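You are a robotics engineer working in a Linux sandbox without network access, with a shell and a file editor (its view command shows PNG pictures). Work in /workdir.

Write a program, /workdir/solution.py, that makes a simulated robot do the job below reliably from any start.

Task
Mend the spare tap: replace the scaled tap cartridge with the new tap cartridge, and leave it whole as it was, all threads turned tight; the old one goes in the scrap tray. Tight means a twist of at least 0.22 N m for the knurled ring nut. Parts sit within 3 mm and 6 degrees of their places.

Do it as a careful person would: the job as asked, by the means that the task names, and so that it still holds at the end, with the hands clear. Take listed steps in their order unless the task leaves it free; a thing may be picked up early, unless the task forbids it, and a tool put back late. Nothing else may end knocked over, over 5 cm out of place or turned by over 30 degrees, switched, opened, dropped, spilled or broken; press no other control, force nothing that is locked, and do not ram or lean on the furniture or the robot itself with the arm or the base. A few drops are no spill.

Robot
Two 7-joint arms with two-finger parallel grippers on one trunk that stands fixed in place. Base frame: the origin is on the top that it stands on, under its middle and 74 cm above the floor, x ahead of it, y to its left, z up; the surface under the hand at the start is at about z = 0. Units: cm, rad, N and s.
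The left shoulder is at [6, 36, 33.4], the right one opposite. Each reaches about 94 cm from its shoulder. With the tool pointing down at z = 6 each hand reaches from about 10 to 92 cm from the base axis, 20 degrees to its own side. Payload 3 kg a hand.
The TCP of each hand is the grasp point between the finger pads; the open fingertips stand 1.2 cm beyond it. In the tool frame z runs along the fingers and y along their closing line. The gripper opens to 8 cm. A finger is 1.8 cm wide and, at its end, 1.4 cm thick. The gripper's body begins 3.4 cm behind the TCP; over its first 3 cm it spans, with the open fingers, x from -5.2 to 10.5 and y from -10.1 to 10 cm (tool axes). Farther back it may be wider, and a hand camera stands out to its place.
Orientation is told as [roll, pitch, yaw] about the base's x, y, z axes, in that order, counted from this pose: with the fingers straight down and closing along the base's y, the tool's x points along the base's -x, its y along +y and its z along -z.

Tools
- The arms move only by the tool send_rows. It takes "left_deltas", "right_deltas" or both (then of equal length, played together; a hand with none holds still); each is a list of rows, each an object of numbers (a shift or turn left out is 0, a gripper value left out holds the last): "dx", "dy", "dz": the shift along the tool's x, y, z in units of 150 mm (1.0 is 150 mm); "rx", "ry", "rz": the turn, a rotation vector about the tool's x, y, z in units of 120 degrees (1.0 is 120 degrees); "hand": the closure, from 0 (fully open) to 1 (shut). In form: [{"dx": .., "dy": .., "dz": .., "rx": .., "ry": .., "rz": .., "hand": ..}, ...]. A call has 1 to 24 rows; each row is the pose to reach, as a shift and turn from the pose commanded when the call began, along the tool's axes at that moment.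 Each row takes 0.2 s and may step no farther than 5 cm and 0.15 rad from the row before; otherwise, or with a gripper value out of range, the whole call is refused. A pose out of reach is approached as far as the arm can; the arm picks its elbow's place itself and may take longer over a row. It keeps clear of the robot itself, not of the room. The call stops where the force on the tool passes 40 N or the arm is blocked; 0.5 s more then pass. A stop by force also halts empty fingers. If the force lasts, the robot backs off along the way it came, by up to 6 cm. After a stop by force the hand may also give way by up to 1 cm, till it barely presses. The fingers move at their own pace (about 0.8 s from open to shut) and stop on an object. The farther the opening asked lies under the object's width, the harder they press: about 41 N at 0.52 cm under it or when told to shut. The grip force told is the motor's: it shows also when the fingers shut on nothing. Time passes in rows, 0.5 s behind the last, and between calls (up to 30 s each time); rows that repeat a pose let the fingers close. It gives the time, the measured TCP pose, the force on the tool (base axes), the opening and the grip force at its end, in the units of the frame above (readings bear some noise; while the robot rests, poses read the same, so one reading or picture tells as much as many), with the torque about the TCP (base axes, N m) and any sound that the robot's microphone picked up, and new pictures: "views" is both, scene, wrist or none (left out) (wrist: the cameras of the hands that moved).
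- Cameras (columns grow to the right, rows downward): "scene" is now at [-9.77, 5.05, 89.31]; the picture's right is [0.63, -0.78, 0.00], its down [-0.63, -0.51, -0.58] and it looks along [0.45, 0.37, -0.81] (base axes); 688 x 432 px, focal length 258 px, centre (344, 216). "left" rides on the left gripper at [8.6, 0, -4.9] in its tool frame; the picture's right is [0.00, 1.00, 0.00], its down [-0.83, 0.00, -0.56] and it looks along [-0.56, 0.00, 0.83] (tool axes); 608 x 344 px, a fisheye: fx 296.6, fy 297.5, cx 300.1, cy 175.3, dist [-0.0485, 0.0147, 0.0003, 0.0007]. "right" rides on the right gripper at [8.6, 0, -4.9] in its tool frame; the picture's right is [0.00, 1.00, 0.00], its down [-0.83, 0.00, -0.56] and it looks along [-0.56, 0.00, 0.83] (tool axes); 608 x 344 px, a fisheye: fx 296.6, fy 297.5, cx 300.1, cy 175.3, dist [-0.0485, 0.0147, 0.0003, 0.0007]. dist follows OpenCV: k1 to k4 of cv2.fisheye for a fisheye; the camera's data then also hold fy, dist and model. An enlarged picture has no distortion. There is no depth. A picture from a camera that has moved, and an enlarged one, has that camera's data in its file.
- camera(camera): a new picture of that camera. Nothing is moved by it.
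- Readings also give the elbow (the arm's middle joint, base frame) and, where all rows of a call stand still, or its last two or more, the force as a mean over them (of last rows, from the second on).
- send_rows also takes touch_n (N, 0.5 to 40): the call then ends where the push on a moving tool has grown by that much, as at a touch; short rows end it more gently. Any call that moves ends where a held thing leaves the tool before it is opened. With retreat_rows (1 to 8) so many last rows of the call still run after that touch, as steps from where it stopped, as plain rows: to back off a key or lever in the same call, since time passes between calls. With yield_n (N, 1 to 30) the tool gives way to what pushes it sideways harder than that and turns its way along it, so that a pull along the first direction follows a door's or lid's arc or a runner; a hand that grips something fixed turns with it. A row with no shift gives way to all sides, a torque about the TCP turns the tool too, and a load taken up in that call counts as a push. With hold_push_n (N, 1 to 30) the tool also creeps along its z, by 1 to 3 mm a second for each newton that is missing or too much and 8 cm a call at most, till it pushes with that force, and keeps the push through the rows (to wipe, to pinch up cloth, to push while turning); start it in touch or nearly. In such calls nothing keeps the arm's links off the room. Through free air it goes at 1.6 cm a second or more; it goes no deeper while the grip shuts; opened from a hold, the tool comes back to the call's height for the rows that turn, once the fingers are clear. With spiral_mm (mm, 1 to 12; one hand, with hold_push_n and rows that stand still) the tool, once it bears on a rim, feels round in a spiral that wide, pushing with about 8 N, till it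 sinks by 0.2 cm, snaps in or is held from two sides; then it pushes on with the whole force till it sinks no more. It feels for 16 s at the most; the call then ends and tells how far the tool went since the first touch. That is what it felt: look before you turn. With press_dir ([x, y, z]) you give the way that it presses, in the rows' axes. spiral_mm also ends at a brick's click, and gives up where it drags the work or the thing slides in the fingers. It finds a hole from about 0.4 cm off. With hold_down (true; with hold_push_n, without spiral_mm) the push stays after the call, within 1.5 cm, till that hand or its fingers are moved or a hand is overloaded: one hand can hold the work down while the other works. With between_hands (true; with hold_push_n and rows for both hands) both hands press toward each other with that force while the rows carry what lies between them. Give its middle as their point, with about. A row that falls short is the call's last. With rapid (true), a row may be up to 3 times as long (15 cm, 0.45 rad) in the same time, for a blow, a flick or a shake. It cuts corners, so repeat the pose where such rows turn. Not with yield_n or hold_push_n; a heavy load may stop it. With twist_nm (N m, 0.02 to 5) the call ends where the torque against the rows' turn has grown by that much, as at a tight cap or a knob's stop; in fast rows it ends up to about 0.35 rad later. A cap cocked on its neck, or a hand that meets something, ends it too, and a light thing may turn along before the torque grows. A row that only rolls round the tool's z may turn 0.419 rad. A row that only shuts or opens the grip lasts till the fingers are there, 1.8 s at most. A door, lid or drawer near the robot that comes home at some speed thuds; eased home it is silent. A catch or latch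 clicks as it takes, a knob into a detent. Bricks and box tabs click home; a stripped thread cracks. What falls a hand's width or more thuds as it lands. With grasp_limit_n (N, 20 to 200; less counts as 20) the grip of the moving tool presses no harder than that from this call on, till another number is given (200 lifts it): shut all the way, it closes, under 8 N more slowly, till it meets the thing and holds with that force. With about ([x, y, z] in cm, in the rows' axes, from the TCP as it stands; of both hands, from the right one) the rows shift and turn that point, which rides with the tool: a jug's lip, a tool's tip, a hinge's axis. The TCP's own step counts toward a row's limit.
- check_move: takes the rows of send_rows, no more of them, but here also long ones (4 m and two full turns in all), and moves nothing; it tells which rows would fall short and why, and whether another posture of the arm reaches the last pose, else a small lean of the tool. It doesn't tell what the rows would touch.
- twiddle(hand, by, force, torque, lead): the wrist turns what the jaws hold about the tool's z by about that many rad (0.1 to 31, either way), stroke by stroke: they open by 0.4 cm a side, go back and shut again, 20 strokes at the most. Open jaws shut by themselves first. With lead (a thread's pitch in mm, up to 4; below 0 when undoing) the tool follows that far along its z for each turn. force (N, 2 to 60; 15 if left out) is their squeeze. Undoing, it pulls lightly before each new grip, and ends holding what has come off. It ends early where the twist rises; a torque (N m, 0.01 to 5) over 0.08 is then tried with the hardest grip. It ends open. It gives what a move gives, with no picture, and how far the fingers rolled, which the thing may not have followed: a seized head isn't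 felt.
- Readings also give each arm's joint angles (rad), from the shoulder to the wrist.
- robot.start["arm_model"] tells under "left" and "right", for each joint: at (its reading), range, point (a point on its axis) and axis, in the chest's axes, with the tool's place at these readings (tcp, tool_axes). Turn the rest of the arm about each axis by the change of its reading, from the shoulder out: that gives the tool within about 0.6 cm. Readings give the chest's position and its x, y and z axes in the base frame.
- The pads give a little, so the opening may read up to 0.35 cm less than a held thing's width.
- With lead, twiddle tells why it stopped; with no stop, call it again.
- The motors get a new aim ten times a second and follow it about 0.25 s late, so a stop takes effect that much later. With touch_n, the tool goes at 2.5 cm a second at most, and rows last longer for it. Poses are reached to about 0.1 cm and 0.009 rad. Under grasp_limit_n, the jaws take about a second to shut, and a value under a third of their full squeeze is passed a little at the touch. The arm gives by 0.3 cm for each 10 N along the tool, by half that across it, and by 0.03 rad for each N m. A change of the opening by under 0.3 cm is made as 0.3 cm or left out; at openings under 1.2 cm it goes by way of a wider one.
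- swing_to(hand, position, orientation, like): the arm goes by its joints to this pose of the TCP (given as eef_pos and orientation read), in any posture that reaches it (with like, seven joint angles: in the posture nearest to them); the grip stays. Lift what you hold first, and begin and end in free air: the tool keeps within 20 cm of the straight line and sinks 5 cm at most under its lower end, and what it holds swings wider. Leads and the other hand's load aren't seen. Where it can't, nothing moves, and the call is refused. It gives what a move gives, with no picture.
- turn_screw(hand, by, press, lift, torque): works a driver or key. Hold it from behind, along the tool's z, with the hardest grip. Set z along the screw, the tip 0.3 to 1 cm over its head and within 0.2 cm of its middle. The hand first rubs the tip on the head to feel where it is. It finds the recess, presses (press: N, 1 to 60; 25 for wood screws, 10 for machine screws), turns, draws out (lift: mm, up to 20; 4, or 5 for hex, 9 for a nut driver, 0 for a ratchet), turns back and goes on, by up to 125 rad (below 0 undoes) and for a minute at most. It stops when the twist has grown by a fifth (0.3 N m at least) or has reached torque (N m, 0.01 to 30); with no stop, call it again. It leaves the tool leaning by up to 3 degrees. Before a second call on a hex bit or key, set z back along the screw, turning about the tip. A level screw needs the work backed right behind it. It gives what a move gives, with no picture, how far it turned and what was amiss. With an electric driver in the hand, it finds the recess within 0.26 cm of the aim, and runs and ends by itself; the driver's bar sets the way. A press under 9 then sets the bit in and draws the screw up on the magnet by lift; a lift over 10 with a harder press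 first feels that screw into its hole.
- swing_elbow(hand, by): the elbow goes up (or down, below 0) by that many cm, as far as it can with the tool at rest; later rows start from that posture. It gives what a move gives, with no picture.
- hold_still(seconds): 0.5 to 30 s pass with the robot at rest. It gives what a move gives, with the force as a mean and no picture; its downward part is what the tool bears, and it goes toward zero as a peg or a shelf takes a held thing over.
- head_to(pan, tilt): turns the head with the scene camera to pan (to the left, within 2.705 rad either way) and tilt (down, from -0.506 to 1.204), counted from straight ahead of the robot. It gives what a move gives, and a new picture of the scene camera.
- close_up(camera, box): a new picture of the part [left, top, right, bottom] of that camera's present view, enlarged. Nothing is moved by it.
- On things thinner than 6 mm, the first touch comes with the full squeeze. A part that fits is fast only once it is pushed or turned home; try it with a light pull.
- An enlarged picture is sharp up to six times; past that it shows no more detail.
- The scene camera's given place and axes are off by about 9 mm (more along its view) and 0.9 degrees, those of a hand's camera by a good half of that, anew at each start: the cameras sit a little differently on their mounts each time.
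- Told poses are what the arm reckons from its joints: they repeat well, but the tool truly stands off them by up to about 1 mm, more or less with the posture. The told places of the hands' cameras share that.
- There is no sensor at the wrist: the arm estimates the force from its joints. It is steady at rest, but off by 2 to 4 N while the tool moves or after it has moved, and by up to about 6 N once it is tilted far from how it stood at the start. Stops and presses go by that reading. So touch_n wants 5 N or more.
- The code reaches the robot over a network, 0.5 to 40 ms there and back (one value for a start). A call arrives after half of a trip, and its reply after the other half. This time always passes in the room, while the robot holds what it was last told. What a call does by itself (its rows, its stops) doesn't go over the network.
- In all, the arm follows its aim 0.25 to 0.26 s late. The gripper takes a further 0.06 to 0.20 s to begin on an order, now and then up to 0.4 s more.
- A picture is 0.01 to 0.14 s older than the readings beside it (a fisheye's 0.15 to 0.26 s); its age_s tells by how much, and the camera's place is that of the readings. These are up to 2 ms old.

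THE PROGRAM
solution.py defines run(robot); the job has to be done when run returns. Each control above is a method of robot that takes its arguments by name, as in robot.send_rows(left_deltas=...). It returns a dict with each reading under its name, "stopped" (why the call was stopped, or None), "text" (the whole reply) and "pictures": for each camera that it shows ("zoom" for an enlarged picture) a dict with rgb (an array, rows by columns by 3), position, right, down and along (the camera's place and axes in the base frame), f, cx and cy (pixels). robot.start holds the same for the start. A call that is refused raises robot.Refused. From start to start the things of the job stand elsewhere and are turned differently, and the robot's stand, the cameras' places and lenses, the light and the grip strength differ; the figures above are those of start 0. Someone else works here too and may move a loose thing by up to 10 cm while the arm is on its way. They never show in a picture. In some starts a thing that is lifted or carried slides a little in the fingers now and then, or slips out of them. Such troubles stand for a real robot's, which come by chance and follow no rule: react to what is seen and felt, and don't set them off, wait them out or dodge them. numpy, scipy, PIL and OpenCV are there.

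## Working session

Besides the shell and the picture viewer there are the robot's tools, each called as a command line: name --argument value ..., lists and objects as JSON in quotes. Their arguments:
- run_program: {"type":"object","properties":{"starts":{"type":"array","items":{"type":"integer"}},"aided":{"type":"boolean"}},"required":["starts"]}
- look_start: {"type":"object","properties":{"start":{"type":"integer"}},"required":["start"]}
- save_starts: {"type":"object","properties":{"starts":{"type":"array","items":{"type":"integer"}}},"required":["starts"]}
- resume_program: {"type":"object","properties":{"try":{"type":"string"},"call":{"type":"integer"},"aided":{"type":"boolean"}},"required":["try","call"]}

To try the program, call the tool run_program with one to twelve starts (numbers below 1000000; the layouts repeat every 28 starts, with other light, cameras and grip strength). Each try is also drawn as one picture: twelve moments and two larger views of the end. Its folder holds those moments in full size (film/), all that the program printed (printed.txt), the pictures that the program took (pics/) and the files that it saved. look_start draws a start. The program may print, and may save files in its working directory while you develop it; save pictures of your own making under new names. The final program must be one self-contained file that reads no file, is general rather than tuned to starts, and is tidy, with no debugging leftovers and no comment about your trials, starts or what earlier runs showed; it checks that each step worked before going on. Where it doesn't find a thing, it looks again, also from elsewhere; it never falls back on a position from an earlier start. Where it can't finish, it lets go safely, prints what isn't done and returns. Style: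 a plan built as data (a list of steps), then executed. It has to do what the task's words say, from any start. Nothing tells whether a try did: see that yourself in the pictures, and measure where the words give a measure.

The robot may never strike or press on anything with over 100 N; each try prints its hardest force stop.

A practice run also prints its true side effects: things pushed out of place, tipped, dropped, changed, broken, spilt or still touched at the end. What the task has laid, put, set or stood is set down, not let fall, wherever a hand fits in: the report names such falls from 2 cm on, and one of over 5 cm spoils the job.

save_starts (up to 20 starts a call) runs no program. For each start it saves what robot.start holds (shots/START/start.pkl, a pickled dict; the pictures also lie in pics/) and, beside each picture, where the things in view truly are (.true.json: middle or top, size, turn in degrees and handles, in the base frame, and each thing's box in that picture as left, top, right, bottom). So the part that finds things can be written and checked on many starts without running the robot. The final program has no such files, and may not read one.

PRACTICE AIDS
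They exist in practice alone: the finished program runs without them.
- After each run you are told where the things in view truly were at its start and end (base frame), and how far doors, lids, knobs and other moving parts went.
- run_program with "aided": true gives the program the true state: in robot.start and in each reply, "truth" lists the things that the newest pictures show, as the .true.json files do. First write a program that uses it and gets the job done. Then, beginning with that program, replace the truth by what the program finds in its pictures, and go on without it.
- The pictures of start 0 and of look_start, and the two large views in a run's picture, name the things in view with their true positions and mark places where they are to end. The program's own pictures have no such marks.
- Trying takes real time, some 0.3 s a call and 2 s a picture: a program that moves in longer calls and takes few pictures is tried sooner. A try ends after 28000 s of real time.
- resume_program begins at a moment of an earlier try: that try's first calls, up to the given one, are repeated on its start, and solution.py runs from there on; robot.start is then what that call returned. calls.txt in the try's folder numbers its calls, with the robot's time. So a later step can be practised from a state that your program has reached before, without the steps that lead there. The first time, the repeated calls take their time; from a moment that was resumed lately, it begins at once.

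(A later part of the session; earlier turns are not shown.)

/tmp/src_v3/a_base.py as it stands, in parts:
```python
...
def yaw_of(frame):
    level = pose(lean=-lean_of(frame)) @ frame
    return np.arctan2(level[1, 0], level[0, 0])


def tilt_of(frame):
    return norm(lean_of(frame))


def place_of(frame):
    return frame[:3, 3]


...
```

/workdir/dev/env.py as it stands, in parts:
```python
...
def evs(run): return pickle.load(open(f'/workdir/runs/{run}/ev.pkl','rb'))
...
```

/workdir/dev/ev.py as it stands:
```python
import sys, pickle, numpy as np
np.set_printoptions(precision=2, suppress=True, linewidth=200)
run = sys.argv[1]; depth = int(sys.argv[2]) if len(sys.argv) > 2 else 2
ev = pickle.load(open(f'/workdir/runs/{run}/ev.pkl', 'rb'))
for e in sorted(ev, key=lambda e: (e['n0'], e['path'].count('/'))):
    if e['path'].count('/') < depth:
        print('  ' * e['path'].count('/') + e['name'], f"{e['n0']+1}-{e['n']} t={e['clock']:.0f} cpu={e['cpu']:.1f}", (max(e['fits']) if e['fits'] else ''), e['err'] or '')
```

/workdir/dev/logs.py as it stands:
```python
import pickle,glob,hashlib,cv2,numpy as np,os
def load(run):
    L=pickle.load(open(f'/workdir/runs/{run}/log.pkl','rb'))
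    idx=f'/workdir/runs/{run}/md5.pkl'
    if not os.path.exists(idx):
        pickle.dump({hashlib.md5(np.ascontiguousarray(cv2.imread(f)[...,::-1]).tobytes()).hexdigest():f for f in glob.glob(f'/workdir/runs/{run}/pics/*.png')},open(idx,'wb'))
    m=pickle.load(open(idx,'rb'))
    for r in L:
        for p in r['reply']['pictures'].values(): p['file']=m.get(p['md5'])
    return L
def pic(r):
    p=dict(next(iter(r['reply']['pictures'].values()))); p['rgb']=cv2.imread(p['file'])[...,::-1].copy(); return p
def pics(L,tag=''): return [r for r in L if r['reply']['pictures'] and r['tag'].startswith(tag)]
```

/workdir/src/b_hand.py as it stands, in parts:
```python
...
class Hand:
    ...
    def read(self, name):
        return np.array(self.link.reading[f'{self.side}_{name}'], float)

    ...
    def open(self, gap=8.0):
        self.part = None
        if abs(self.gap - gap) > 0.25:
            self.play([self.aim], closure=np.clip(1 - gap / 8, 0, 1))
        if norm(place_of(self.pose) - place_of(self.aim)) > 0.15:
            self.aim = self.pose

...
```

run_program --starts '[6,18,19,23,12,14,16,17,22,24,25,26]' --aided true

```text
start 6: the program ran to its end; ended at 442 s after 352 calls; force stops 0; side effects: none; picture: runs/027_start6/film.png
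truly, at the start (base frame, cm): new tap cartridge middle [30.6, 36.1, 4.2], turned -149.0 degrees; tap handle middle [35.5, 28.9, 15.0], turned -90.0 degrees; dome cover middle [35.5, 25.5, 12.3], turned -90.0 degrees; scrap tray top [19.9, 23.1, 0.4], turned -90.0 degrees; pump unit middle [52.5, -9.5, 7.6], turned -90.0 degrees; leaflet middle [56.6, 25.9, 13.3], turned -96.0 degrees; filter housing middle [39.1, 69.0, 6.9], turned -90.0 degrees; filter housing middle [30.3, 69.0, 6.9], turned -90.0 degrees; turned pump stand middle [52.5, -9.5, 5.0], turned -90.0 degrees; filter housing middle [21.5, 69.0, 6.9], turned -90.0 degrees; soap flask middle [43.5, -11.5, 5.6], turned -90.0 degrees
truly, at the end (base frame, cm): new tap cartridge middle [35.4, 25.5, 10.8], turned -89.0 degrees; tap handle middle [35.5, 28.9, 15.0], turned -90.0 degrees; dome cover middle [35.5, 25.5, 12.3], turned -72.0 degrees; scaled tap cartridge middle [19.7, 23.0, 4.6], turned -30.0 degrees; scrap tray top [19.9, 23.1, 0.4], turned -90.0 degrees; pump unit middle [52.5, -9.5, 7.6], turned -90.0 degrees; rail bow middle [52.4, -31.0, 7.5], turned -90.0 degrees; soap flask middle [43.5, -11.5, 5.6], turned -90.0 degrees; turned pump stand middle [52.5, -9.5, 5.0], turned -90.0 degrees; filter housing middle [30.3, 69.0, 6.9], turned -90.0 degrees; filter housing middle [21.5, 69.0, 6.9], turned -90.0 degrees; filter housing middle [39.1, 69.0, 6.9], turned -90.0 degrees; leaflet middle [67.9, -29.5, 13.3], turned -90.0 degrees; pump collar middle [35.0, -13.0, 1.0], turned -90.0 degrees
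The tap is mended.
real 604

start 18: the program ran to its end; ended at 444 s after 344 calls; force stops 0; side effects: none; picture: runs/027_start18/film.png
truly, at the start (base frame, cm): new tap cartridge middle [25.1, 36.4, 4.2], turned 2.0 degrees; tap handle middle [30.5, 28.9, 15.0], turned -90.0 degrees; dome cover middle [30.5, 25.5, 12.3], turned -90.0 degrees; scrap tray top [24.1, 11.1, 0.4], turned 19.0 degrees; pump unit middle [47.5, -9.5, 7.6], turned -90.0 degrees; filter housing middle [34.1, 69.0, 6.9], turned -90.0 degrees; turned pump stand middle [47.5, -9.5, 5.0], turned -90.0 degrees; soap flask middle [38.5, -11.5, 5.6], turned -90.0 degrees; filter housing middle [25.3, 69.0, 6.9], turned -90.0 degrees; rail bow middle [47.4, -31.0, 7.5], turned -90.0 degrees; leaflet middle [61.4, 31.4, 13.3], turned -90.0 degrees; filter housing middle [16.5, 69.0, 6.9], turned -90.0 degrees
truly, at the end (base frame, cm): new tap cartridge middle [30.4, 25.4, 10.8], turned -90.0 degrees; tap handle middle [30.5, 28.8, 15.0], turned -90.0 degrees; dome cover middle [30.5, 25.5, 12.3], turned -45.0 degrees; scaled tap cartridge middle [24.0, 11.0, 4.6], turned -90.0 degrees; scrap tray top [24.1, 11.1, 0.4], turned 19.0 degrees; pump unit middle [47.5, -9.5, 7.6], turned -90.0 degrees; rail bow middle [47.4, -31.0, 7.5], turned -90.0 degrees; turned pump stand middle [47.5, -9.5, 5.0], turned -90.0 degrees; soap flask middle [38.5, -11.5, 5.6], turned -90.0 degrees; leaflet middle [62.9, -29.5, 13.3], turned -90.0 degrees; filter housing middle [34.1, 69.0, 6.9], turned -90.0 degrees; filter housing middle [25.3, 69.0, 6.9], turned -90.0 degrees; filter housing middle [16.5, 69.0, 6.9], turned -90.0 degrees
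The tap is mended.
real 593

start 19: the program ran to its end; ended at 511 s after 381 calls; force stops 0; side effects: none; picture: runs/027_start19/film.png
truly, at the start (base frame, cm): new tap cartridge middle [22.7, 24.8, 4.2], turned 177.0 degrees; tap handle middle [35.5, 28.9, 15.0], turned -90.0 degrees; dome cover middle [35.5, 25.5, 12.3], turned -90.0 degrees; scrap tray top [28.7, 6.8, 0.4], turned 2.0 degrees; pump unit middle [52.5, -9.5, 7.6], turned -90.0 degrees; leaflet middle [56.1, 17.1, 13.3], turned -94.0 degrees; turned pump stand middle [52.5, -9.5, 5.0], turned -90.0 degrees; soap flask middle [43.5, -11.5, 5.6], turned -90.0 degrees; rail bow middle [52.4, -31.0, 7.5], turned -90.0 degrees; pump collar middle [35.0, -13.0, 1.0], turned -90.0 degrees; brush pot middle [28.5, -3.0, 2.4], turned -90.0 degrees; scrap tray middle [28.7, 6.8, 1.1], turned 2.0 degrees; filter housing middle [39.1, 69.0, 6.9], turned -90.0 degrees; filter housing middle [30.3, 69.0, 6.9], turned -90.0 degrees; leaflet middle [67.9, -29.5, 13.3], turned -90.0 degrees
truly, at the end (base frame, cm): new tap cartridge middle [35.4, 25.5, 10.8], turned -90.0 degrees; tap handle middle [35.5, 28.8, 15.0], turned -89.0 degrees; dome cover middle [35.5, 25.5, 12.3], turned 17.0 degrees; scaled tap cartridge middle [28.5, 6.7, 4.6], turned -89.0 degrees; scrap tray top [28.7, 6.8, 0.4], turned 2.0 degrees; pump unit middle [52.5, -9.5, 7.6], turned -90.0 degrees; rail bow middle [52.4, -31.0, 7.5], turned -90.0 degrees; soap flask middle [43.5, -11.5, 5.6], turned -90.0 degrees; turned pump stand middle [52.5, -9.5, 5.0], turned -90.0 degrees; filter housing middle [30.3, 69.0, 6.9], turned -90.0 degrees; filter housing middle [21.5, 69.0, 6.9], turned -90.0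 degrees; filter housing middle [39.1, 69.0, 6.9], turned -90.0 degrees; leaflet middle [67.9, -29.5, 13.3], turned -90.0 degrees; pump collar middle [35.0, -13.0, 1.0], turned -90.0 degrees; leaflet middle [56.1, 17.1, 13.3], turned -94.0 degrees
put the new cartridge in: the new cartridge left the fingers
The tap is mended.
real 694

start 23: the program ran to its end; ended at 349 s after 256 calls; force stops 0; side effects: none; picture: runs/027_start23/film.png
truly, at the start (base frame, cm): new tap cartridge middle [28.1, 46.2, 4.2], turned -149.0 degrees; tap handle middle [30.5, 33.9, 15.0], turned -90.0 degrees; dome cover middle [30.5, 30.5, 12.3], turned -90.0 degrees; scrap tray top [22.9, 16.1, 0.4], turned 6.0 degrees; pump unit middle [47.5, -4.5, 7.6], turned -90.0 degrees; turned pump stand middle [47.5, -4.5, 5.0], turned -90.0 degrees; leaflet middle [58.8, 29.9, 13.3], turned -98.0 degrees; soap flask middle [38.5, -6.5, 5.6], turned -90.0 degrees; filter housing middle [34.1, 74.0, 6.9], turned -90.0 degrees; rail bow middle [47.4, -26.0, 7.5], turned -90.0 degrees; leaflet middle [62.9, -24.5, 13.3], turned -90.0 degrees; filter housing middle [25.3, 74.0, 6.9], turned -90.0 degrees; pump collar middle [30.0, -8.0, 1.0], turned -90.0 degrees
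truly, at the end (base frame, cm): new tap cartridge middle [36.6, 44.1, 4.2], turned 157.0 degrees; tap handle middle [38.1, 12.5, 1.7], turned 179.0 degrees; knurled ring nut middle [12.5, 14.0, 1.2], turned -35.0 degrees; dome cover middle [34.9, 1.9, 1.1], turned -150.0 degrees; scaled tap cartridge middle [22.5, 16.1, 4.6], turned -90.0 degrees; scrap tray top [22.9, 16.1, 0.4], turned 6.0 degrees; pump unit middle [47.5, -4.5, 7.6], turned -90.0 degrees; rail bow middle [47.4, -26.0, 7.5], turned -90.0 degrees; turned pump stand middle [47.5, -4.5, 5.0], turned -90.0 degrees; leaflet middle [62.9, -24.5, 13.3], turned -90.0 degrees; soap flask middle [38.5, -6.5, 5.6], turned -90.0 degrees; filter housing middle [34.1, 74.0, 6.9], turned -90.0 degrees; filter housing middle [25.3, 74.0, 6.9], turned -90.0 degrees; long drilled block middle [47.5, -26.0, 1.7], turned -90.0 degrees; filter housing middle [16.5, 74.0, 6.9], turned -90.0 degrees; caddy base middle [35.6, -24.5, 2.7], turned -90.0 degrees
put the new cartridge in: the new cartridge left the fingers
Stopped: the new cartridge was not found. Not done: put the new cartridge in; screw the ring nut on tight; press the dome cover on; put the handle on; take the hands away
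real 490

start 12: the program ran to its end; ended at 423 s after 329 calls; force stops 0; side effects: none; picture: runs/027_start12/film.png
truly, at the start (base frame, cm): new tap cartridge middle [43.4, 17.6, 4.2], turned -135.0 degrees; tap handle middle [35.5, 28.9, 15.0], turned -90.0 degrees; dome cover middle [35.5, 25.5, 12.3], turned -90.0 degrees; scrap tray top [22.1, 12.1, 0.4], turned -38.0 degrees; leaflet middle [58.6, 18.7, 13.3], turned -91.0 degrees; pump unit middle [52.5, -9.5, 7.6], turned -90.0 degrees; turned pump stand middle [52.5, -9.5, 5.0], turned -90.0 degrees; filter housing middle [39.1, 69.0, 6.9], turned -90.0 degrees; soap flask middle [43.5, -11.5, 5.6], turned -90.0 degrees; filter housing middle [30.3, 69.0, 6.9], turned -90.0 degrees
truly, at the end (base frame, cm): new tap cartridge middle [35.4, 25.5, 10.8], turned -89.0 degrees; tap handle middle [35.5, 28.8, 15.0], turned -89.0 degrees; dome cover middle [35.5, 25.5, 12.3], turned -56.0 degrees; scaled tap cartridge middle [21.9, 11.9, 4.6], turned -89.0 degrees; scrap tray top [22.1, 12.1, 0.4], turned -38.0 degrees; pump unit middle [52.5, -9.5, 7.6], turned -90.0 degrees; rail bow middle [52.4, -31.0, 7.5], turned -90.0 degrees; soap flask middle [43.5, -11.5, 5.6], turned -90.0 degrees; turned pump stand middle [52.5, -9.5, 5.0], turned -90.0 degrees; filter housing middle [30.3, 69.0, 6.9], turned -90.0 degrees; filter housing middle [21.5, 69.0, 6.9], turned -90.0 degrees; filter housing middle [39.1, 69.0, 6.9], turned -90.0 degrees; leaflet middle [67.9, -29.5, 13.3], turned -90.0 degrees; pump collar middle [35.0, -13.0, 1.0], turned -90.0 degrees
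The tap is mended.
real 527

start 14: the program ran to its end; ended at 506 s after 390 calls; force stops 0; side effects: none; picture: runs/027_start14/film.png
truly, at the start (base frame, cm): new tap cartridge middle [20.7, 28.7, 4.2], turned 41.0 degrees; tap handle middle [35.5, 28.9, 15.0], turned -90.0 degrees; dome cover middle [35.5, 25.5, 12.3], turned -90.0 degrees; scrap tray top [33.5, 41.2, 0.4], turned 95.0 degrees; pump unit middle [52.5, -9.5, 7.6], turned -90.0 degrees; turned pump stand middle [52.5, -9.5, 5.0], turned -90.0 degrees; leaflet middle [53.2, 21.1, 13.3], turned -92.0 degrees; filter housing middle [39.1, 69.0, 6.9], turned -90.0 degrees; filter housing middle [30.3, 69.0, 6.9], turned -90.0 degrees; scrap tray middle [33.5, 41.2, 1.1], turned 95.0 degrees; soap flask middle [43.5, -11.5, 5.6], turned -90.0 degrees; filter housing middle [21.5, 69.0, 6.9], turned -90.0 degrees; rail bow middle [52.4, -31.0, 7.5], turned -90.0 degrees; leaflet middle [67.9, -29.5, 13.3], turned -90.0 degrees; pump collar middle [35.0, -13.0, 1.0], turned -90.0 degrees
truly, at the end (base frame, cm): new tap cartridge middle [35.3, 25.5, 10.8], turned -89.0 degrees; tap handle middle [35.5, 28.8, 15.0], turned -90.0 degrees; knurled ring nut middle [35.5, 25.5, 11.5], turned -152.0 degrees; dome cover middle [35.5, 25.5, 12.3], turned -73.0 degrees; scaled tap cartridge middle [34.7, 43.4, 4.6], turned -60.0 degrees; scrap tray top [33.6, 41.2, 0.4], turned 95.0 degrees; pump unit middle [52.5, -9.5, 7.6], turned -90.0 degrees; rail bow middle [52.4, -31.0, 7.5], turned -90.0 degrees; soap flask middle [43.5, -11.5, 5.6], turned -90.0 degrees; turned pump stand middle [52.5, -9.5, 5.0], turned -90.0 degrees; filter housing middle [30.3, 69.0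, 6.9], turned -90.0 degrees; filter housing middle [21.5, 69.0, 6.9], turned -90.0 degrees; filter housing middle [39.1, 69.0, 6.9], turned -90.0 degrees; leaflet middle [67.9, -29.5, 13.3], turned -90.0 degrees; pump collar middle [35.0, -13.0, 1.0], turned -90.0 degrees
The tap is mended.
real 663

start 16: the program ran to its end; ended at 449 s after 352 calls; force stops 0; side effects: none; picture: runs/027_start16/film.png
truly, at the start (base frame, cm): new tap cartridge middle [19.6, 29.4, 4.2], turned -145.0 degrees; tap handle middle [35.5, 28.9, 15.0], turned -90.0 degrees; dome cover middle [35.5, 25.5, 12.3], turned -90.0 degrees; scrap tray top [19.3, 10.1, 0.4], turned 14.0 degrees; pump unit middle [52.5, -9.5, 7.6], turned -90.0 degrees; leaflet middle [55.5, 17.0, 13.3], turned -86.0 degrees; turned pump stand middle [52.5, -9.5, 5.0], turned -90.0 degrees; soap flask middle [43.5, -11.5, 5.6], turned -90.0 degrees; brush pot middle [28.5, -3.0, 2.4], turned -90.0 degrees; pump collar middle [35.0, -13.0, 1.0], turned -90.0 degrees; filter housing middle [39.1, 69.0, 6.9], turned -90.0 degrees; filter housing middle [30.3, 69.0, 6.9], turned -90.0 degrees; rail bow middle [52.4, -31.0, 7.5], turned -90.0 degrees
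truly, at the end (base frame, cm): new tap cartridge middle [35.4, 25.5, 10.8], turned -90.0 degrees; tap handle middle [35.5, 28.8, 15.0], turned -90.0 degrees; dome cover middle [35.5, 25.5, 12.3], turned -145.0 degrees; scaled tap cartridge middle [19.1, 9.9, 4.6], turned -90.0 degrees; scrap tray top [19.3, 10.1, 0.4], turned 14.0 degrees; pump unit middle [52.5, -9.5, 7.6], turned -90.0 degrees; rail bow middle [52.4, -31.0, 7.5], turned -90.0 degrees; soap flask middle [43.5, -11.5, 5.6], turned -90.0 degrees; turned pump stand middle [52.5, -9.5, 5.0], turned -90.0 degrees; filter housing middle [30.3, 69.0, 6.9], turned -90.0 degrees; filter housing middle [21.5, 69.0, 6.9], turned -90.0 degrees; filter housing middle [39.1, 69.0, 6.9], turned -90.0 degrees; leaflet middle [67.9, -29.5, 13.3], turned -90.0 degrees; leaflet middle [55.5, 17.0, 13.3], turned -86.0 degrees; pump collar middle [35.0, -13.0, 1.0], turned -90.0 degrees
The tap is mended.
real 572

start 17: the program ran to its end; ended at 501 s after 370 calls; force stops 0; side effects: none; picture: runs/027_start17/film.png
truly, at the start (base frame, cm): new tap cartridge middle [40.4, 59.6, 4.2], turned -153.0 degrees; tap handle middle [35.5, 38.9, 15.0], turned -90.0 degrees; dome cover middle [35.5, 35.5, 12.3], turned -90.0 degrees; scrap tray top [29.4, 21.1, 0.4], turned -31.0 degrees; pump unit middle [52.5, 0.5, 7.6], turned -90.0 degrees; soap flask middle [43.5, -1.5, 5.6], turned -90.0 degrees; turned pump stand middle [52.5, 0.5, 5.0], turned -90.0 degrees; rail bow middle [52.4, -21.0, 7.5], turned -90.0 degrees; leaflet middle [58.5, 32.1, 13.3], turned -100.0 degrees; filter housing middle [39.1, 79.0, 6.9], turned -90.0 degrees; filter housing middle [30.3, 79.0, 6.9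], turned -90.0 degrees; pump collar middle [35.0, -3.0, 1.0], turned -90.0 degrees; filter housing middle [21.5, 79.0, 6.9], turned -90.0 degrees; leaflet middle [67.9, -19.5, 13.3], turned -90.0 degrees
truly, at the end (base frame, cm): new tap cartridge middle [35.4, 35.5, 10.8], turned -89.0 degrees; tap handle middle [35.4, 38.8, 15.0], turned -89.0 degrees; dome cover middle [35.5, 35.5, 12.3], turned 107.0 degrees; scaled tap cartridge middle [29.3, 21.5, 4.6], turned -120.0 degrees; scrap tray top [29.4, 21.1, 0.4], turned -31.0 degrees; rail bow middle [52.4, -21.0, 7.5], turned -90.0 degrees; pump unit middle [52.5, 0.5, 7.6], turned -90.0 degrees; soap flask middle [43.5, -1.5, 5.6], turned -90.0 degrees; leaflet middle [67.9, -19.5, 13.3], turned -90.0 degrees; turned pump stand middle [52.5, 0.5, 5.0], turned -90.0 degrees; long drilled block middle [52.5, -21.0, 1.7], turned -90.0 degrees; caddy base middle [40.6, -19.5, 2.7], turned -90.0 degrees; filter housing middle [30.3, 79.0, 6.9], turned -90.0 degrees; pump collar middle [35.0, -3.0, 1.0], turned -90.0 degrees; filter housing middle [21.5, 79.0, 6.9], turned -90.0 degrees; filter housing middle [39.1, 79.0, 6.9], turned -90.0 degrees
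The tap is mended.
real 655

start 22: the program ran to its end; ended at 688 s after 477 calls; force stops 0; side effects: none; picture: runs/027_start22/film.png
truly, at the start (base frame, cm): new tap cartridge middle [26.0, 41.9, 4.2], turned 21.0 degrees; tap handle middle [30.5, 33.9, 15.0], turned -90.0 degrees; dome cover middle [30.5, 30.5, 12.3], turned -90.0 degrees; scrap tray top [31.8, 13.7, 0.4], turned -14.0 degrees; pump unit middle [47.5, -4.5, 7.6], turned -90.0 degrees; turned pump stand middle [47.5, -4.5, 5.0], turned -90.0 degrees; leaflet middle [54.8, 22.2, 13.3], turned -91.0 degrees; leaflet middle [62.9, -24.5, 13.3], turned -90.0 degrees; rail bow middle [47.4, -26.0, 7.5], turned -90.0 degrees; soap flask middle [38.5, -6.5, 5.6], turned -90.0 degrees; filter housing middle [34.1, 74.0, 6.9], turned -90.0 degrees; filter housing middle [25.3, 74.0, 6.9], turned -90.0 degrees
truly, at the end (base frame, cm): new tap cartridge middle [30.4, 30.5, 10.8], turned -88.0 degrees; tap handle middle [30.5, 33.9, 15.0], turned -90.0 degrees; dome cover middle [30.5, 30.5, 12.3], turned -103.0 degrees; scaled tap cartridge middle [31.9, 13.5, 4.6], turned -90.0 degrees; scrap tray top [31.8, 13.7, 0.4], turned -14.0 degrees; pump unit middle [47.5, -4.5, 7.6], turned -90.0 degrees; rail bow middle [47.4, -26.0, 7.5], turned -90.0 degrees; turned pump stand middle [47.5, -4.5, 5.0], turned -90.0 degrees; leaflet middle [62.9, -24.5, 13.3], turned -90.0 degrees; soap flask middle [38.5, -6.5, 5.6], turned -90.0 degrees; filter housing middle [34.1, 74.0, 6.9], turned -90.0 degrees; filter housing middle [25.3, 74.0, 6.9], turned -90.0 degrees; long drilled block middle [47.5, -26.0, 1.7], turned -90.0 degrees; filter housing middle [16.5, 74.0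, 6.9], turned -90.0 degrees; caddy base middle [35.6, -24.5, 2.7], turned -90.0 degrees
put the new cartridge in: the new cartridge does not stay in one place
put the new cartridge in: the new cartridge does not sit in the fingers as it should
put the new cartridge in: the new cartridge left the fingers
The tap is mended.
real 900

start 24: the program ran to its end; ended at 503 s after 389 calls; force stops 0; side effects: none; picture: runs/027_start24/film.png
truly, at the start (base frame, cm): new tap cartridge middle [29.4, 43.0, 4.2], turned -71.0 degrees; tap handle middle [35.5, 33.9, 15.0], turned -90.0 degrees; dome cover middle [35.5, 30.5, 12.3], turned -90.0 degrees; scrap tray top [27.6, 17.8, 0.4], turned -28.0 degrees; pump unit middle [52.5, -4.5, 7.6], turned -90.0 degrees; turned pump stand middle [52.5, -4.5, 5.0], turned -90.0 degrees; filter housing middle [39.1, 74.0, 6.9], turned -90.0 degrees; soap flask middle [43.5, -6.5, 5.6], turned -90.0 degrees; leaflet middle [54.2, 39.7, 13.3], turned -100.0 degrees; filter housing middle [30.3, 74.0, 6.9], turned -90.0 degrees; filter housing middle [21.5, 74.0, 6.9], turned -90.0 degrees; rail bow middle [52.4, -26.0, 7.5], turned -90.0 degrees; pump collar middle [35.0, -8.0, 1.0], turned -90.0 degrees; brush pot middle [28.5, 2.0, 2.4], turned -90.0 degrees
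truly, at the end (base frame, cm): new tap cartridge middle [35.3, 30.5, 10.8], turned -92.0 degrees; tap handle middle [35.4, 33.8, 15.0], turned -90.0 degrees; dome cover middle [35.5, 30.5, 12.3], turned -135.0 degrees; scaled tap cartridge middle [27.5, 17.5, 4.6], turned -90.0 degrees; scrap tray top [27.6, 17.8, 0.4], turned -28.0 degrees; pump unit middle [52.5, -4.5, 7.6], turned -90.0 degrees; rail bow middle [52.4, -26.0, 7.5], turned -90.0 degrees; soap flask middle [43.5, -6.5, 5.6], turned -90.0 degrees; turned pump stand middle [52.5, -4.5, 5.0], turned -90.0 degrees; leaflet middle [67.9, -24.5, 13.3], turned -90.0 degrees; filter housing middle [30.3, 74.0, 6.9], turned -90.0 degrees; filter housing middle [21.5, 74.0, 6.9], turned -90.0 degrees; filter housing middle [39.1, 74.0, 6.9], turned -90.0 degrees; long drilled block middle [52.5, -26.0, 1.7], turned -90.0 degrees; caddy base middle [40.6, -24.5, 2.7], turned -90.0 degrees; pump collar middle [35.0, -8.0, 1.0], turned -90.0 degrees
The tap is mended.
real 679

start 25: the program ran to its end; ended at 572 s after 413 calls; force stops 0; side effects: none; picture: runs/027_start25/film.png
truly, at the start (base frame, cm): new tap cartridge middle [25.4, 55.2, 4.2], turned -154.0 degrees; tap handle middle [35.5, 38.9, 15.0], turned -90.0 degrees; dome cover middle [35.5, 35.5, 12.3], turned -90.0 degrees; scrap tray top [29.3, 19.3, 0.4], turned -34.0 degrees; pump unit middle [52.5, 0.5, 7.6], turned -90.0 degrees; soap flask middle [43.5, -1.5, 5.6], turned -90.0 degrees; turned pump stand middle [52.5, 0.5, 5.0], turned -90.0 degrees; leaflet middle [58.6, 35.1, 13.3], turned -108.0 degrees; filter housing middle [39.1, 79.0, 6.9], turned -90.0 degrees
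truly, at the end (base frame, cm): new tap cartridge middle [35.3, 35.5, 10.8], turned -90.0 degrees; tap handle middle [35.5, 38.9, 15.0], turned -90.0 degrees; dome cover middle [35.5, 35.5, 12.3], turned -153.0 degrees; scaled tap cartridge middle [29.1, 19.2, 4.6], turned -90.0 degrees; scrap tray top [29.3, 19.3, 0.4], turned -34.0 degrees; rail bow middle [52.4, -21.0, 7.5], turned -90.0 degrees; pump unit middle [52.5, 0.5, 7.6], turned -90.0 degrees; soap flask middle [43.5, -1.5, 5.6], turned -90.0 degrees; leaflet middle [67.9, -19.5, 13.3], turned -90.0 degrees; turned pump stand middle [52.5, 0.5, 5.0], turned -90.0 degrees; long drilled block middle [52.5, -21.0, 1.7], turned -90.0 degrees; caddy base middle [40.6, -19.5, 2.7], turned -90.0 degrees; filter housing middle [30.3, 79.0, 6.9], turned -90.0 degrees; pump collar middle [35.0, -3.0, 1.0], turned -90.0 degrees; filter housing middle [21.5, 79.0, 6.9], turned -90.0 degrees; filter housing middle [39.1, 79.0, 6.9], turned -90.0 degrees
take the handle off: the handle does not sit in the fingers as it should
The tap is mended.
real 737

start 26: the program ran to its end; ended at 451 s after 353 calls; force stops 0; side effects: none; picture: runs/027_start26/film.png
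truly, at the start (base frame, cm): new tap cartridge middle [23.3, 32.3, 4.2], turned -142.0 degrees; tap handle middle [35.5, 33.9, 15.0], turned -90.0 degrees; dome cover middle [35.5, 30.5, 12.3], turned -90.0 degrees; scrap tray top [25.0, 15.1, 0.4], turned -32.0 degrees; pump unit middle [52.5, -4.5, 7.6], turned -90.0 degrees; leaflet middle [55.8, 28.1, 13.3], turned -73.0 degrees; soap flask middle [43.5, -6.5, 5.6], turned -90.0 degrees; turned pump stand middle [52.5, -4.5, 5.0], turned -90.0 degrees
truly, at the end (base frame, cm): new tap cartridge middle [35.4, 30.5, 10.8], turned -88.0 degrees; tap handle middle [35.5, 33.8, 15.0], turned -89.0 degrees; dome cover middle [35.5, 30.5, 12.3], turned -45.0 degrees; scaled tap cartridge middle [24.9, 15.0, 4.6], turned -90.0 degrees; scrap tray top [25.0, 15.1, 0.4], turned -32.0 degrees; pump unit middle [52.5, -4.5, 7.6], turned -90.0 degrees; rail bow middle [52.4, -26.0, 7.5], turned -90.0 degrees; soap flask middle [43.5, -6.5, 5.6], turned -90.0 degrees; turned pump stand middle [52.5, -4.5, 5.0], turned -90.0 degrees; leaflet middle [67.9, -24.5, 13.3], turned -90.0 degrees; filter housing middle [30.3, 74.0, 6.9], turned -90.0 degrees; filter housing middle [21.5, 74.0, 6.9], turned -90.0 degrees; filter housing middle [39.1, 74.0, 6.9], turned -90.0 degrees; long drilled block middle [52.5, -26.0, 1.7], turned -90.0 degrees; caddy base middle [40.6, -24.5, 2.7], turned -90.0 degrees; pump collar middle [35.0, -8.0, 1.0], turned -90.0 degrees
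The tap is mended.
real 610
```

```bash
cd /workdir; python3 dev/ev.py 027_start23 4 | sed -n '/mount:new/,$p' | grep -v "withdraw\|engage\|leeway\|grasps" | cut -c1-150 | head -50; echo; python3 dev/ev.py 027_start22 5 | sed -n '/mount:new/,/mount:ring/p' | grep -v "travel\|withdraw\|engage\|leeway\|grasps" | cut -c1-150 | head -90
```

```text
mount:new cartridge 178-209 t=257 cpu=4.9 0.5 Setback('the new cartridge left the fingers')
  hold:right:new cartridge 178-209 t=257 cpu=4.9 0.5 Setback('the new cartridge left the fingers')
    pick:right:new cartridge 178-177 t=217 cpu=0.0  
    pick:right:new cartridge 178-177 t=217 cpu=0.7  
    pick:left:new cartridge 178-202 t=252 cpu=3.5 0.5 
      approach:right:new cartridge 178-177 t=217 cpu=0.0  
      approach:right:new cartridge 178-177 t=217 cpu=0.7  
      approach:left:new cartridge 178-193 t=239 cpu=2.5 0.5 
      sight_part:left:new cartridge 197-198 t=246 cpu=1.0 0.49 
    set_aside:left:right 203-209 t=257 cpu=0.6 0.38 Setback('the new cartridge left the fingers')
      sight_load:left 203-204 t=253 cpu=0.3 0.38 
      table_spot:left:right 205-206 t=253 cpu=0.3  
      travel:left 207-209 t=257 cpu=0.1  Setback('the new cartridge left the fingers')
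come_free 210-213 t=264 cpu=0.0  
mount:new cartridge 214-251 t=324 cpu=40.9 0.26 Failure('the new cartridge was not found')
  hold:right:new cartridge 214-251 t=324 cpu=40.9 0.26 Failure('the new cartridge was not found')
    search:new cartridge 214-251 t=324 cpu=40.9 0.26 Failure('the new cartridge was not found')
      travel:right 218-219 t=272 cpu=0.0  
      travel:right 223-224 t=278 cpu=0.0  
      travel:right 228-229 t=280 cpu=0.0  
      travel:right 233-234 t=285 cpu=0.0  
      travel:right 238-239 t=289 cpu=0.0  
      find_fallen:new cartridge 242-241 t=290 cpu=25.1 0.23 
      travel:right 243-244 t=319 cpu=0.0  
      travel:right 248-249 t=324 cpu=0.0  
give_up 252-256 t=349 cpu=0.0  
  come_free 252-253 t=343 cpu=0.0  
      find_fallen:new cartridge 252-251 t=324 cpu=15.3 0.26 
  clear_away 254-256 t=349 cpu=0.0  
      travel:right 254-256 t=349 cpu=0.0  

mount:new cartridge 177-239 t=318 cpu=48.3 0.49 Setback('the new cartridge does not stay in one place')
  hold:right:new cartridge 177-239 t=318 cpu=48.3 0.49 Setback('the new cartridge does not stay in one place')
    pick:right:new cartridge 177-176 t=218 cpu=0.0  
    pick:right:new cartridge 177-180 t=218 cpu=1.3  
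      approach:right:new cartridge 177-176 t=218 cpu=0.0  
      approach:right:new cartridge 177-180 t=218 cpu=1.3  
        choose_grasp:right:new cartridge 177-176 t=218 cpu=0.0  
        choose_grasp:right:new cartridge 177-180 t=218 cpu=1.3  
    pick:left:new cartridge 181-239 t=318 cpu=47.0 0.49 Setback('the new cartridge does not stay in one place')
      approach:left:new cartridge 181-239 t=318 cpu=47.0 0.49 Setback('the new cartridge does not stay in one place')
        choose_grasp:left:new cartridge 181-189 t=232 cpu=1.2 0.37 
        locate:left:new cartridge 192-193 t=237 cpu=3.1 0.46 
        choose_grasp:left:new cartridge 194-194 t=237 cpu=0.8  
        locate:left:new cartridge 198-199 t=244 cpu=2.3 0.49 
        choose_grasp:left:new cartridge 200-200 t=244 cpu=0.7  
        locate:left:new cartridge 203-217 t=267 cpu=19.8 0.49 
        choose_grasp:left:new cartridge 218-221 t=292 cpu=0.7  
        locate:left:new cartridge 225-239 t=318 cpu=18.4 0.48 
come_free 240-241 t=338 cpu=0.0  
mount:new cartridge 242-267 t=370 cpu=7.5 0.46 Misheld('the new cartridge does not sit in the fingers as it should')
  hold:right:new cartridge 242-267 t=370 cpu=7.5 0.46 Misheld('the new cartridge does not sit in the fingers as it should')
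    pick:right:new cartridge 242-241 t=338 cpu=0.0  
    pick:right:new cartridge 242-247 t=338 cpu=0.9  
      approach:right:new cartridge 242-241 t=338 cpu=0.0  
      approach:right:new cartridge 242-247 t=338 cpu=0.9  
        choose_grasp:right:new cartridge 242-241 t=338 cpu=0.0  
        choose_grasp:right:new cartridge 242-247 t=338 cpu=0.9  
    pick:left:new cartridge 248-265 t=369 cpu=5.2 0.46 
      approach:left:new cartridge 248-256 t=354 cpu=2.7 0.46 
        choose_grasp:left:new cartridge 248-251 t=346 cpu=0.7  
        locate:left:new cartridge 255-256 t=354 cpu=2.0 0.46 
      sight_part:left:new cartridge 260-261 t=362 cpu=2.5 0.39 
    set_aside:left:right 266-267 t=370 cpu=1.3 0.16 Misheld('the new cartridge does not sit in the fingers as it should')
      sight_load:left 266-267 t=370 cpu=1.3 0.16 Misheld('the new cartridge does not sit in the fingers as it should')
come_free 268-277 t=390 cpu=0.2  
  let_go:left 271-277 t=390 cpu=0.2  
    table_spot:left:right 271-271 t=377 cpu=0.1  
      choose_spot:left 271-271 t=377 cpu=0.1  
mount:new cartridge 278-314 t=447 cpu=19.4 0.54 Setback('the new cartridge left the fingers')
  hold:right:new cartridge 278-310 t=444 cpu=19.1 0.54 
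    search:new cartridge 278-296 t=412 cpu=14.1 0.39 
    pick:right:new cartridge 297-310 t=444 cpu=5.0 0.54 
      find_fallen:new cartridge 297-296 t=412 cpu=13.8 0.39 
      approach:right:new cartridge 297-301 t=430 cpu=2.5 0.54 
        choose_grasp:right:new cartridge 297-297 t=412 cpu=0.0  
        locate:right:new cartridge 300-301 t=430 cpu=2.5 0.54 
      sight_part:right:new cartridge 305-306 t=437 cpu=2.5 0.49 
  sight_load:right 311-312 t=446 cpu=0.3 0.5 
come_free 315-318 t=454 cpu=0.0  
mount:new cartridge 319-362 t=538 cpu=20.9 0.54 
  hold:right:new cartridge 319-346 t=501 cpu=20.0 0.53 
    search:new cartridge 319-333 t=469 cpu=14.7 0.4 
    pick:right:new cartridge 334-346 t=501 cpu=5.3 0.53 
      find_fallen:new cartridge 334-333 t=469 cpu=14.5 0.4 
      approach:right:new cartridge 334-338 t=487 cpu=2.5 0.53 
        choose_grasp:right:new cartridge 334-334 t=469 cpu=0.0  
        locate:right:new cartridge 337-338 t=487 cpu=2.5 0.53 
      sight_part:right:new cartridge 341-342 t=494 cpu=2.7 0.51 
  sight_load:right 347-348 t=502 cpu=0.3 0.52 
  sight_load:right 352-353 t=510 cpu=0.3 0.54 
  sight_tap:right 354-354 t=510 cpu=0.1 0.35 
  insert:right 357-358 t=534 cpu=0.0  
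  check_seat:right:new cartridge 361-362 t=538 cpu=0.1 0.41 
mount:ring nut 363-418 t=618 cpu=1.4 0.57 
```

```bash
cd /workdir; cat dev/tr.py dev/slide.py dev/show.py; python3 dev/ev.py 027_start25 5 | sed -n '/take_off:handle/,/take_off:dome/p' | grep -v "travel\|withdraw\|engage\|leeway\|grasps" | cut -c1-150 | head -40
```

```text
import sys, pickle, numpy as np
# tr.py RUN name [from to]: prints the truth of a thing whenever it changes
run,name=sys.argv[1:3]; L=pickle.load(open(f'/workdir/runs/{run}/log.pkl','rb')); a,b=(int(sys.argv[3]),int(sys.argv[4])) if len(sys.argv)>4 else (0,9999)
last=None
for r in L:
    if not a<=r['n']<=b: continue
    T=r['reply'].get('truth') or []
    if isinstance(T,dict): T=sum(T.values(),[])
    for t in T:
        if name in t['name']:
            v={k:x for k,x in t.items() if k not in('box','name','size','handles','camera')}
            if v!=last: print(r['n'],r['tag'].split('/')[-1][:14],v); last=v
            break
import sys,glob,os
exec(open('/workdir/dev/env.py').read())
NAMES={'handle':'tap handle','dome cover':'dome cover','ring nut':'knurled ring nut','new cartridge':'new tap cartridge','scaled cartridge':'scaled tap cartridge'}
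def truth(r,name):
    T=r['reply'].get('truth') or []
    if isinstance(T,dict): T=sum(T.values(),[])
    return next((t for t in T if t['name']==NAMES[name]),None)
if __name__=='__main__':
  for d in sorted(sum([glob.glob(f'/workdir/runs/{p}*') for p in sys.argv[1:]],[])):
    run=os.path.basename(d)
    if not os.path.exists(d+'/log.pkl'): continue
    L=load(run); last={}
    for r in L:
        if not r.get('state'): continue
        for s,h in r['state']['hands'].items():
            if not h['part'] or s+'_eef_pos' not in r['reply']:
                if not h['part']: last.pop(s,None)
                continue
            t=truth(r,h['part'])
            if t is None: continue
            rel=carry(inv(h['pose']),t['centre'])
            if s in last and norm(rel-last[s][0])>0.27 and not any(k in r['tag'] for k in('insert','screw','snap','set_down','let_go')):
                print(run,r['n'],r['tag'].split('/')[-1][:10],h['part'],last[s][0],'->',rel,'d',rel-last[s][0],'tilt',last[s][1],t['tilt'],'hand tilt',round(np.degrees(tilt_of(h['pose']))),'gap',h['gap'])
            last[s]=(rel,t['tilt'])
import sys; sys.path.insert(0,'/workdir/dev')
from logs import *
# show.py out size RUN:n,n ...
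ims=[]; S=int(sys.argv[2])
for a in sys.argv[3:]:
    run,ns=a.split(':'); L=load(run)
    for n in ns.split(','):
        r=L[int(n)-1]; im=pic(r)['rgb'][...,::-1]
        im=cv2.rotate(im,cv2.ROTATE_180); k=S/max(im.shape[:2]); im=cv2.resize(im,None,fx=k,fy=k,interpolation=cv2.INTER_AREA)
        g=min(3,110/max(im.mean(),1)); im=np.clip(im*max(g,1),0,255).astype(np.uint8)
        c=np.zeros((S,S,3),np.uint8); c[:im.shape[0],:im.shape[1]]=im; cv2.putText(c,f'{run} {n} x{max(g,1):.1f}',(4,14),0,0.45,(0,255,255),1); ims.append(c)
W=max(1,min(len(ims),1300//S))
while len(ims)%W: ims.append(ims[0]*0)
cv2.imwrite(sys.argv[1],np.vstack([np.hstack(ims[i:i+W]) for i in range(0,len(ims),W)]))
take_off:handle 49-63 t=72 cpu=1.5 0.2 Misheld('the handle does not sit in the fingers as it should')
  hold:right:handle 49-61 t=71 cpu=0.4 0.2 
    pick:right:handle 49-61 t=71 cpu=0.4 0.2 
      approach:right:handle 49-53 t=59 cpu=0.4 0.2 
        choose_grasp:right:handle 49-49 t=42 cpu=0.1  
        sight_tap:right 52-53 t=59 cpu=0.3 0.2 
      lift_off:right:handle 60-61 t=71 cpu=0.0  
  set_aside:right:right 62-63 t=72 cpu=1.2 0.16 Misheld('the handle does not sit in the fingers as it should')
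    sight_load:right 62-63 t=72 cpu=1.2 0.16 Misheld('the handle does not sit in the fingers as it should')
come_free 64-74 t=95 cpu=0.5  
  let_go:right 67-74 t=95 cpu=0.5  
    table_spot:right:right 67-67 t=79 cpu=0.3  
      choose_spot:right 67-67 t=79 cpu=0.3  
take_off:handle 75-117 t=156 cpu=20.5 0.56 
  hold:right:handle 75-104 t=145 cpu=18.6 0.56 
    search:handle 75-89 t=107 cpu=15.6 0.45 
    pick:right:handle 90-104 t=145 cpu=3.0 0.56 
      find_fallen:handle 90-89 t=107 cpu=15.3 0.45 
      approach:right:handle 90-95 t=131 cpu=1.4 0.56 
        choose_grasp:right:handle 90-90 t=107 cpu=0.1  
        locate:right:handle 94-95 t=131 cpu=1.2 0.56 
      sight_part:right:handle 99-100 t=138 cpu=1.6 0.52 
  set_aside:right:right 105-117 t=156 cpu=1.9 0.55 
    sight_load:right 105-106 t=146 cpu=0.2 0.44 
    table_spot:right:right 107-107 t=146 cpu=0.2  
      choose_spot:right 107-107 t=146 cpu=0.1  
    set_down:right 110-117 t=156 cpu=1.5 0.55 
      sight_load:right 110-111 t=148 cpu=0.2 0.44 
      locate:right:handle 116-117 t=156 cpu=1.2 0.55 
        sight_part:right:handle 116-117 t=156 cpu=1.2 0.55 
take_off:dome cover 118-141 t=187 cpu=1.4 0.53 
```

```bash
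cd /workdir; python3 dev/show.py /tmp/c.png 320 027_start23:221,226,231,236,241,246,251 027_start22:193,199,204,226,261,267 027_start25:53,63,95; python3 dev/tr.py 027_start22 "new tap" 180 320; python3 dev/tr.py 027_start23 "new tap" 190 256; python3 dev/tr.py 027_start25 "tap handle" 50 100; python3 - <<'E'
exec(open('/workdir/dev/env.py').read())
for e in evs('027_start22'):
    if e['name'].startswith(('sight_part','find_fallen')) and 180<e['n']<300:
        f=e['res']; print(e['name'],e['n'],None if f is None else (place_of(f),round(np.degrees(yaw_of(f))+90),round(tilt_of(f),2)),e['fits'][:12])
for e in evs('027_start23'):
    if e['name'].startswith(('find_fallen')): print(e['fits'], e['state']['lost'])
E
```

```text
180 choose_grasp:r {'centre': [26.0, 41.9, 4.2], 'yaw': 21.0, 'tilt': 0, 'foot_top_z': [0.0, 8.4]}
265 pick:left:new  {'centre': [26.1, 41.9, 6.3], 'yaw': 21.0, 'tilt': 0, 'foot_top_z': [2.1, 10.5]}
270 come_free {'centre': [27.9, 42.7, 11.8], 'yaw': 20.0, 'tilt': 3, 'foot_top_z': [7.4, 16.1]}
272 travel:left {'centre': [27.9, 42.7, 11.8], 'yaw': 20.0, 'tilt': 4, 'foot_top_z': [7.5, 16.2]}
274 travel:left {'centre': [33.7, 3.2, 9.1], 'yaw': 90.0, 'tilt': 20, 'foot_top_z': [4.5, 13.6]}
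275 let_go:left {'centre': [33.7, 3.2, 4.5], 'yaw': 90.0, 'tilt': 20, 'foot_top_z': [-0.1, 9.1]}
276 let_go:left {'centre': [33.3, 5.4, 4.2], 'yaw': 87.0, 'tilt': 0, 'foot_top_z': [0.0, 8.4]}
310 pick:right:new {'centre': [33.3, 5.4, 6.2], 'yaw': 87.0, 'tilt': 0, 'foot_top_z': [2.0, 10.4]}
314 travel:right {'centre': [33.3, 5.1, 4.2], 'yaw': 86.0, 'tilt': 0, 'foot_top_z': [0.0, 8.4]}
190 travel:left {'centre': [28.1, 46.2, 4.2], 'yaw': -149.0, 'tilt': 0, 'foot_top_z': [0.0, 8.4]}
202 pick:left:new  {'centre': [28.1, 46.3, 6.2], 'yaw': -149.0, 'tilt': 0, 'foot_top_z': [2.0, 10.4]}
209 travel:left {'centre': [36.6, 44.1, 4.2], 'yaw': 157.0, 'tilt': 0, 'foot_top_z': [0.0, 8.4]}
50 travel:right {'centre': [35.5, 38.9, 15.0], 'yaw': -90.0, 'tilt': 3, 'foot_top_z': [13.0, 17.0]}
59 pick:right:han {'centre': [35.5, 38.9, 15.0], 'yaw': -90.0, 'tilt': 3, 'foot_top_z': [13.1, 17.0]}
60 lift_off:right {'centre': [35.5, 38.9, 15.8], 'yaw': -90.0, 'tilt': 3, 'foot_top_z': [13.8, 17.8]}
61 lift_off:right {'centre': [35.6, 38.9, 17.5], 'yaw': -90.0, 'tilt': 3, 'foot_top_z': [15.5, 19.4]}
62 sight_load:rig {'centre': [35.6, 38.9, 17.4], 'yaw': -90.0, 'tilt': 3, 'foot_top_z': [15.5, 19.4]}
66 come_free {'centre': [35.6, 38.9, 23.5], 'yaw': -90.0, 'tilt': 3, 'foot_top_z': [21.5, 25.5]}
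67 choose_spot:ri {'centre': [35.6, 38.9, 23.5], 'yaw': -90.0, 'tilt': 3, 'foot_top_z': [21.5, 25.4]}
69 travel:right {'centre': [13.6, 13.6, 17.2], 'yaw': 43.0, 'tilt': 2, 'foot_top_z': [15.3, 19.1]}
70 travel:right {'centre': [13.7, 13.6, 6.7], 'yaw': 43.0, 'tilt': 2, 'foot_top_z': [4.8, 8.7]}
71 let_go:right {'centre': [13.7, 13.6, 2.1], 'yaw': 43.0, 'tilt': 3, 'foot_top_z': [0.2, 4.1]}
72 let_go:right {'centre': [13.8, 13.6, 1.6], 'yaw': 43.0, 'tilt': 3, 'foot_top_z': [-0.3, 3.6]}
73 let_go:right {'centre': [13.6, 13.8, 1.7], 'yaw': 46.0, 'tilt': 0, 'foot_top_z': [0.0, 3.4]}
sight_part:left:new cartridge 193 (array([25.88, 41.96, -0.01]), -69, np.float64(0.0)) [0.38, 0.43, 0.46, 0.38, 0.43, 0.46, 0.1, 0.17, 0.22, 0.2, 0.13, 0.17]
sight_part:left:new cartridge 199 (array([25.87, 42.  , -0.01]), 199, np.float64(0.0)) [0.49, 0.35, 0.49, 0.21, 0.06, 0.49, 0.35, 0.49, 0.13, 0.14, 0.14, 0.07]
sight_part:left:new cartridge 204 None [0.49, 0.36, 0.49, 0.16, 0.12, 0.12, 0.1, 0.13, 0.13, 0.13, 0.02, 0.07]
find_fallen:new cartridge 217 (array([26.07, 42.15,  0.  ]), 22, np.float64(0.0)) [0.4, 0.46, 0.47, 0.08, 0.1, 0.19, 0.22, 0.2, 0.14, 0.21, 0.14, 0.12]
sight_part:left:new cartridge 226 None [0.44, 0.36, 0.33, 0.44, 0.36, 0.33, 0.13, 0.14, 0.15, 0.11, 0.12, 0.1]
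find_fallen:new cartridge 239 (array([26.06, 42.14,  0.  ]), 22, np.float64(0.0)) [0.4, 0.47, 0.48, 0.08, 0.1, 0.12, 0.19, 0.13, 0.18, 0.21, 0.19, 0.11]
sight_part:left:new cartridge 256 (array([25.89, 42.  , -0.  ]), 21, np.float64(0.0)) [0.46, 0.38, 0.4, 0.45, 0.4, 0.4, 0.06, 0.08, 0.12, 0.16, 0.17, 0.07]
sight_part:left:new cartridge 261 (array([25.83, 41.97, -0.  ]), 31, np.float64(0.0)) [0.37, 0.39, 0.38, 0.15, 0.22, 0.17, 0.37, 0.39, 0.38, 0.15, 0.12, 0.14]
find_fallen:new cartridge 296 (array([33.3 ,  5.46,  0.  ]), 87, np.float64(0.0)) [0.39, 0.38, 0.39, 0.15, 0.18, 0.16, 0.12, 0.14, 0.13, 0.13, 0.16, 0.14]
[0.17, 0.21, 0.18, 0.07, 0.07, 0.2, 0.22, 0.21, 0.16, 0.19, 0.21, 0.07, 0.08, 0.19, 0.23, 0.19, 0.16, 0.15, 0.17, 0.13, 0.15, 0.13, 0.18, 0.2, 0.23, 0.13, 0.15, 0.15, 0.14, 0.16, 0.15, 0.21, 0.23, 0.2, 0.18, 0.23, 0.2, 0.14, 0.13, 0.15, 0.14, 0.13, 0.14, 0.12, 0.12, 0.13, 0.13, 0.13, 0.12, 0.13, 0.12, 0.08, 0.08, 0.07, 0.06, 0.06, 0.06, 0.05, 0.05, 0.05, 0.03] {'new cartridge': array([31.78, 44.62, 20.81])}
[0.15, 0.17, 0.17, 0.14, 0.2, 0.15, 0.13, 0.15, 0.15, 0.13, 0.15, 0.14, 0.13, 0.14, 0.15, 0.11, 0.14, 0.14, 0.2, 0.26, 0.21, 0.14, 0.19, 0.14, 0.12, 0.15, 0.14, 0.18, 0.18, 0.2, 0.11, 0.18, 0.14, 0.19, 0.23, 0.21, 0.16, 0.19, 0.16, 0.13, 0.15, 0.13, 0.15, 0.17, 0.14, 0.14, 0.16, 0.15, 0.13, 0.15, 0.15, 0.14, 0.16, 0.16, 0.09, 0.12, 0.13, 0.08, 0.1, 0.07, 0.1, 0.07, 0.06, 0.05, 0.05] {'new cartridge': array([31.78, 44.62, 20.81])}
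```

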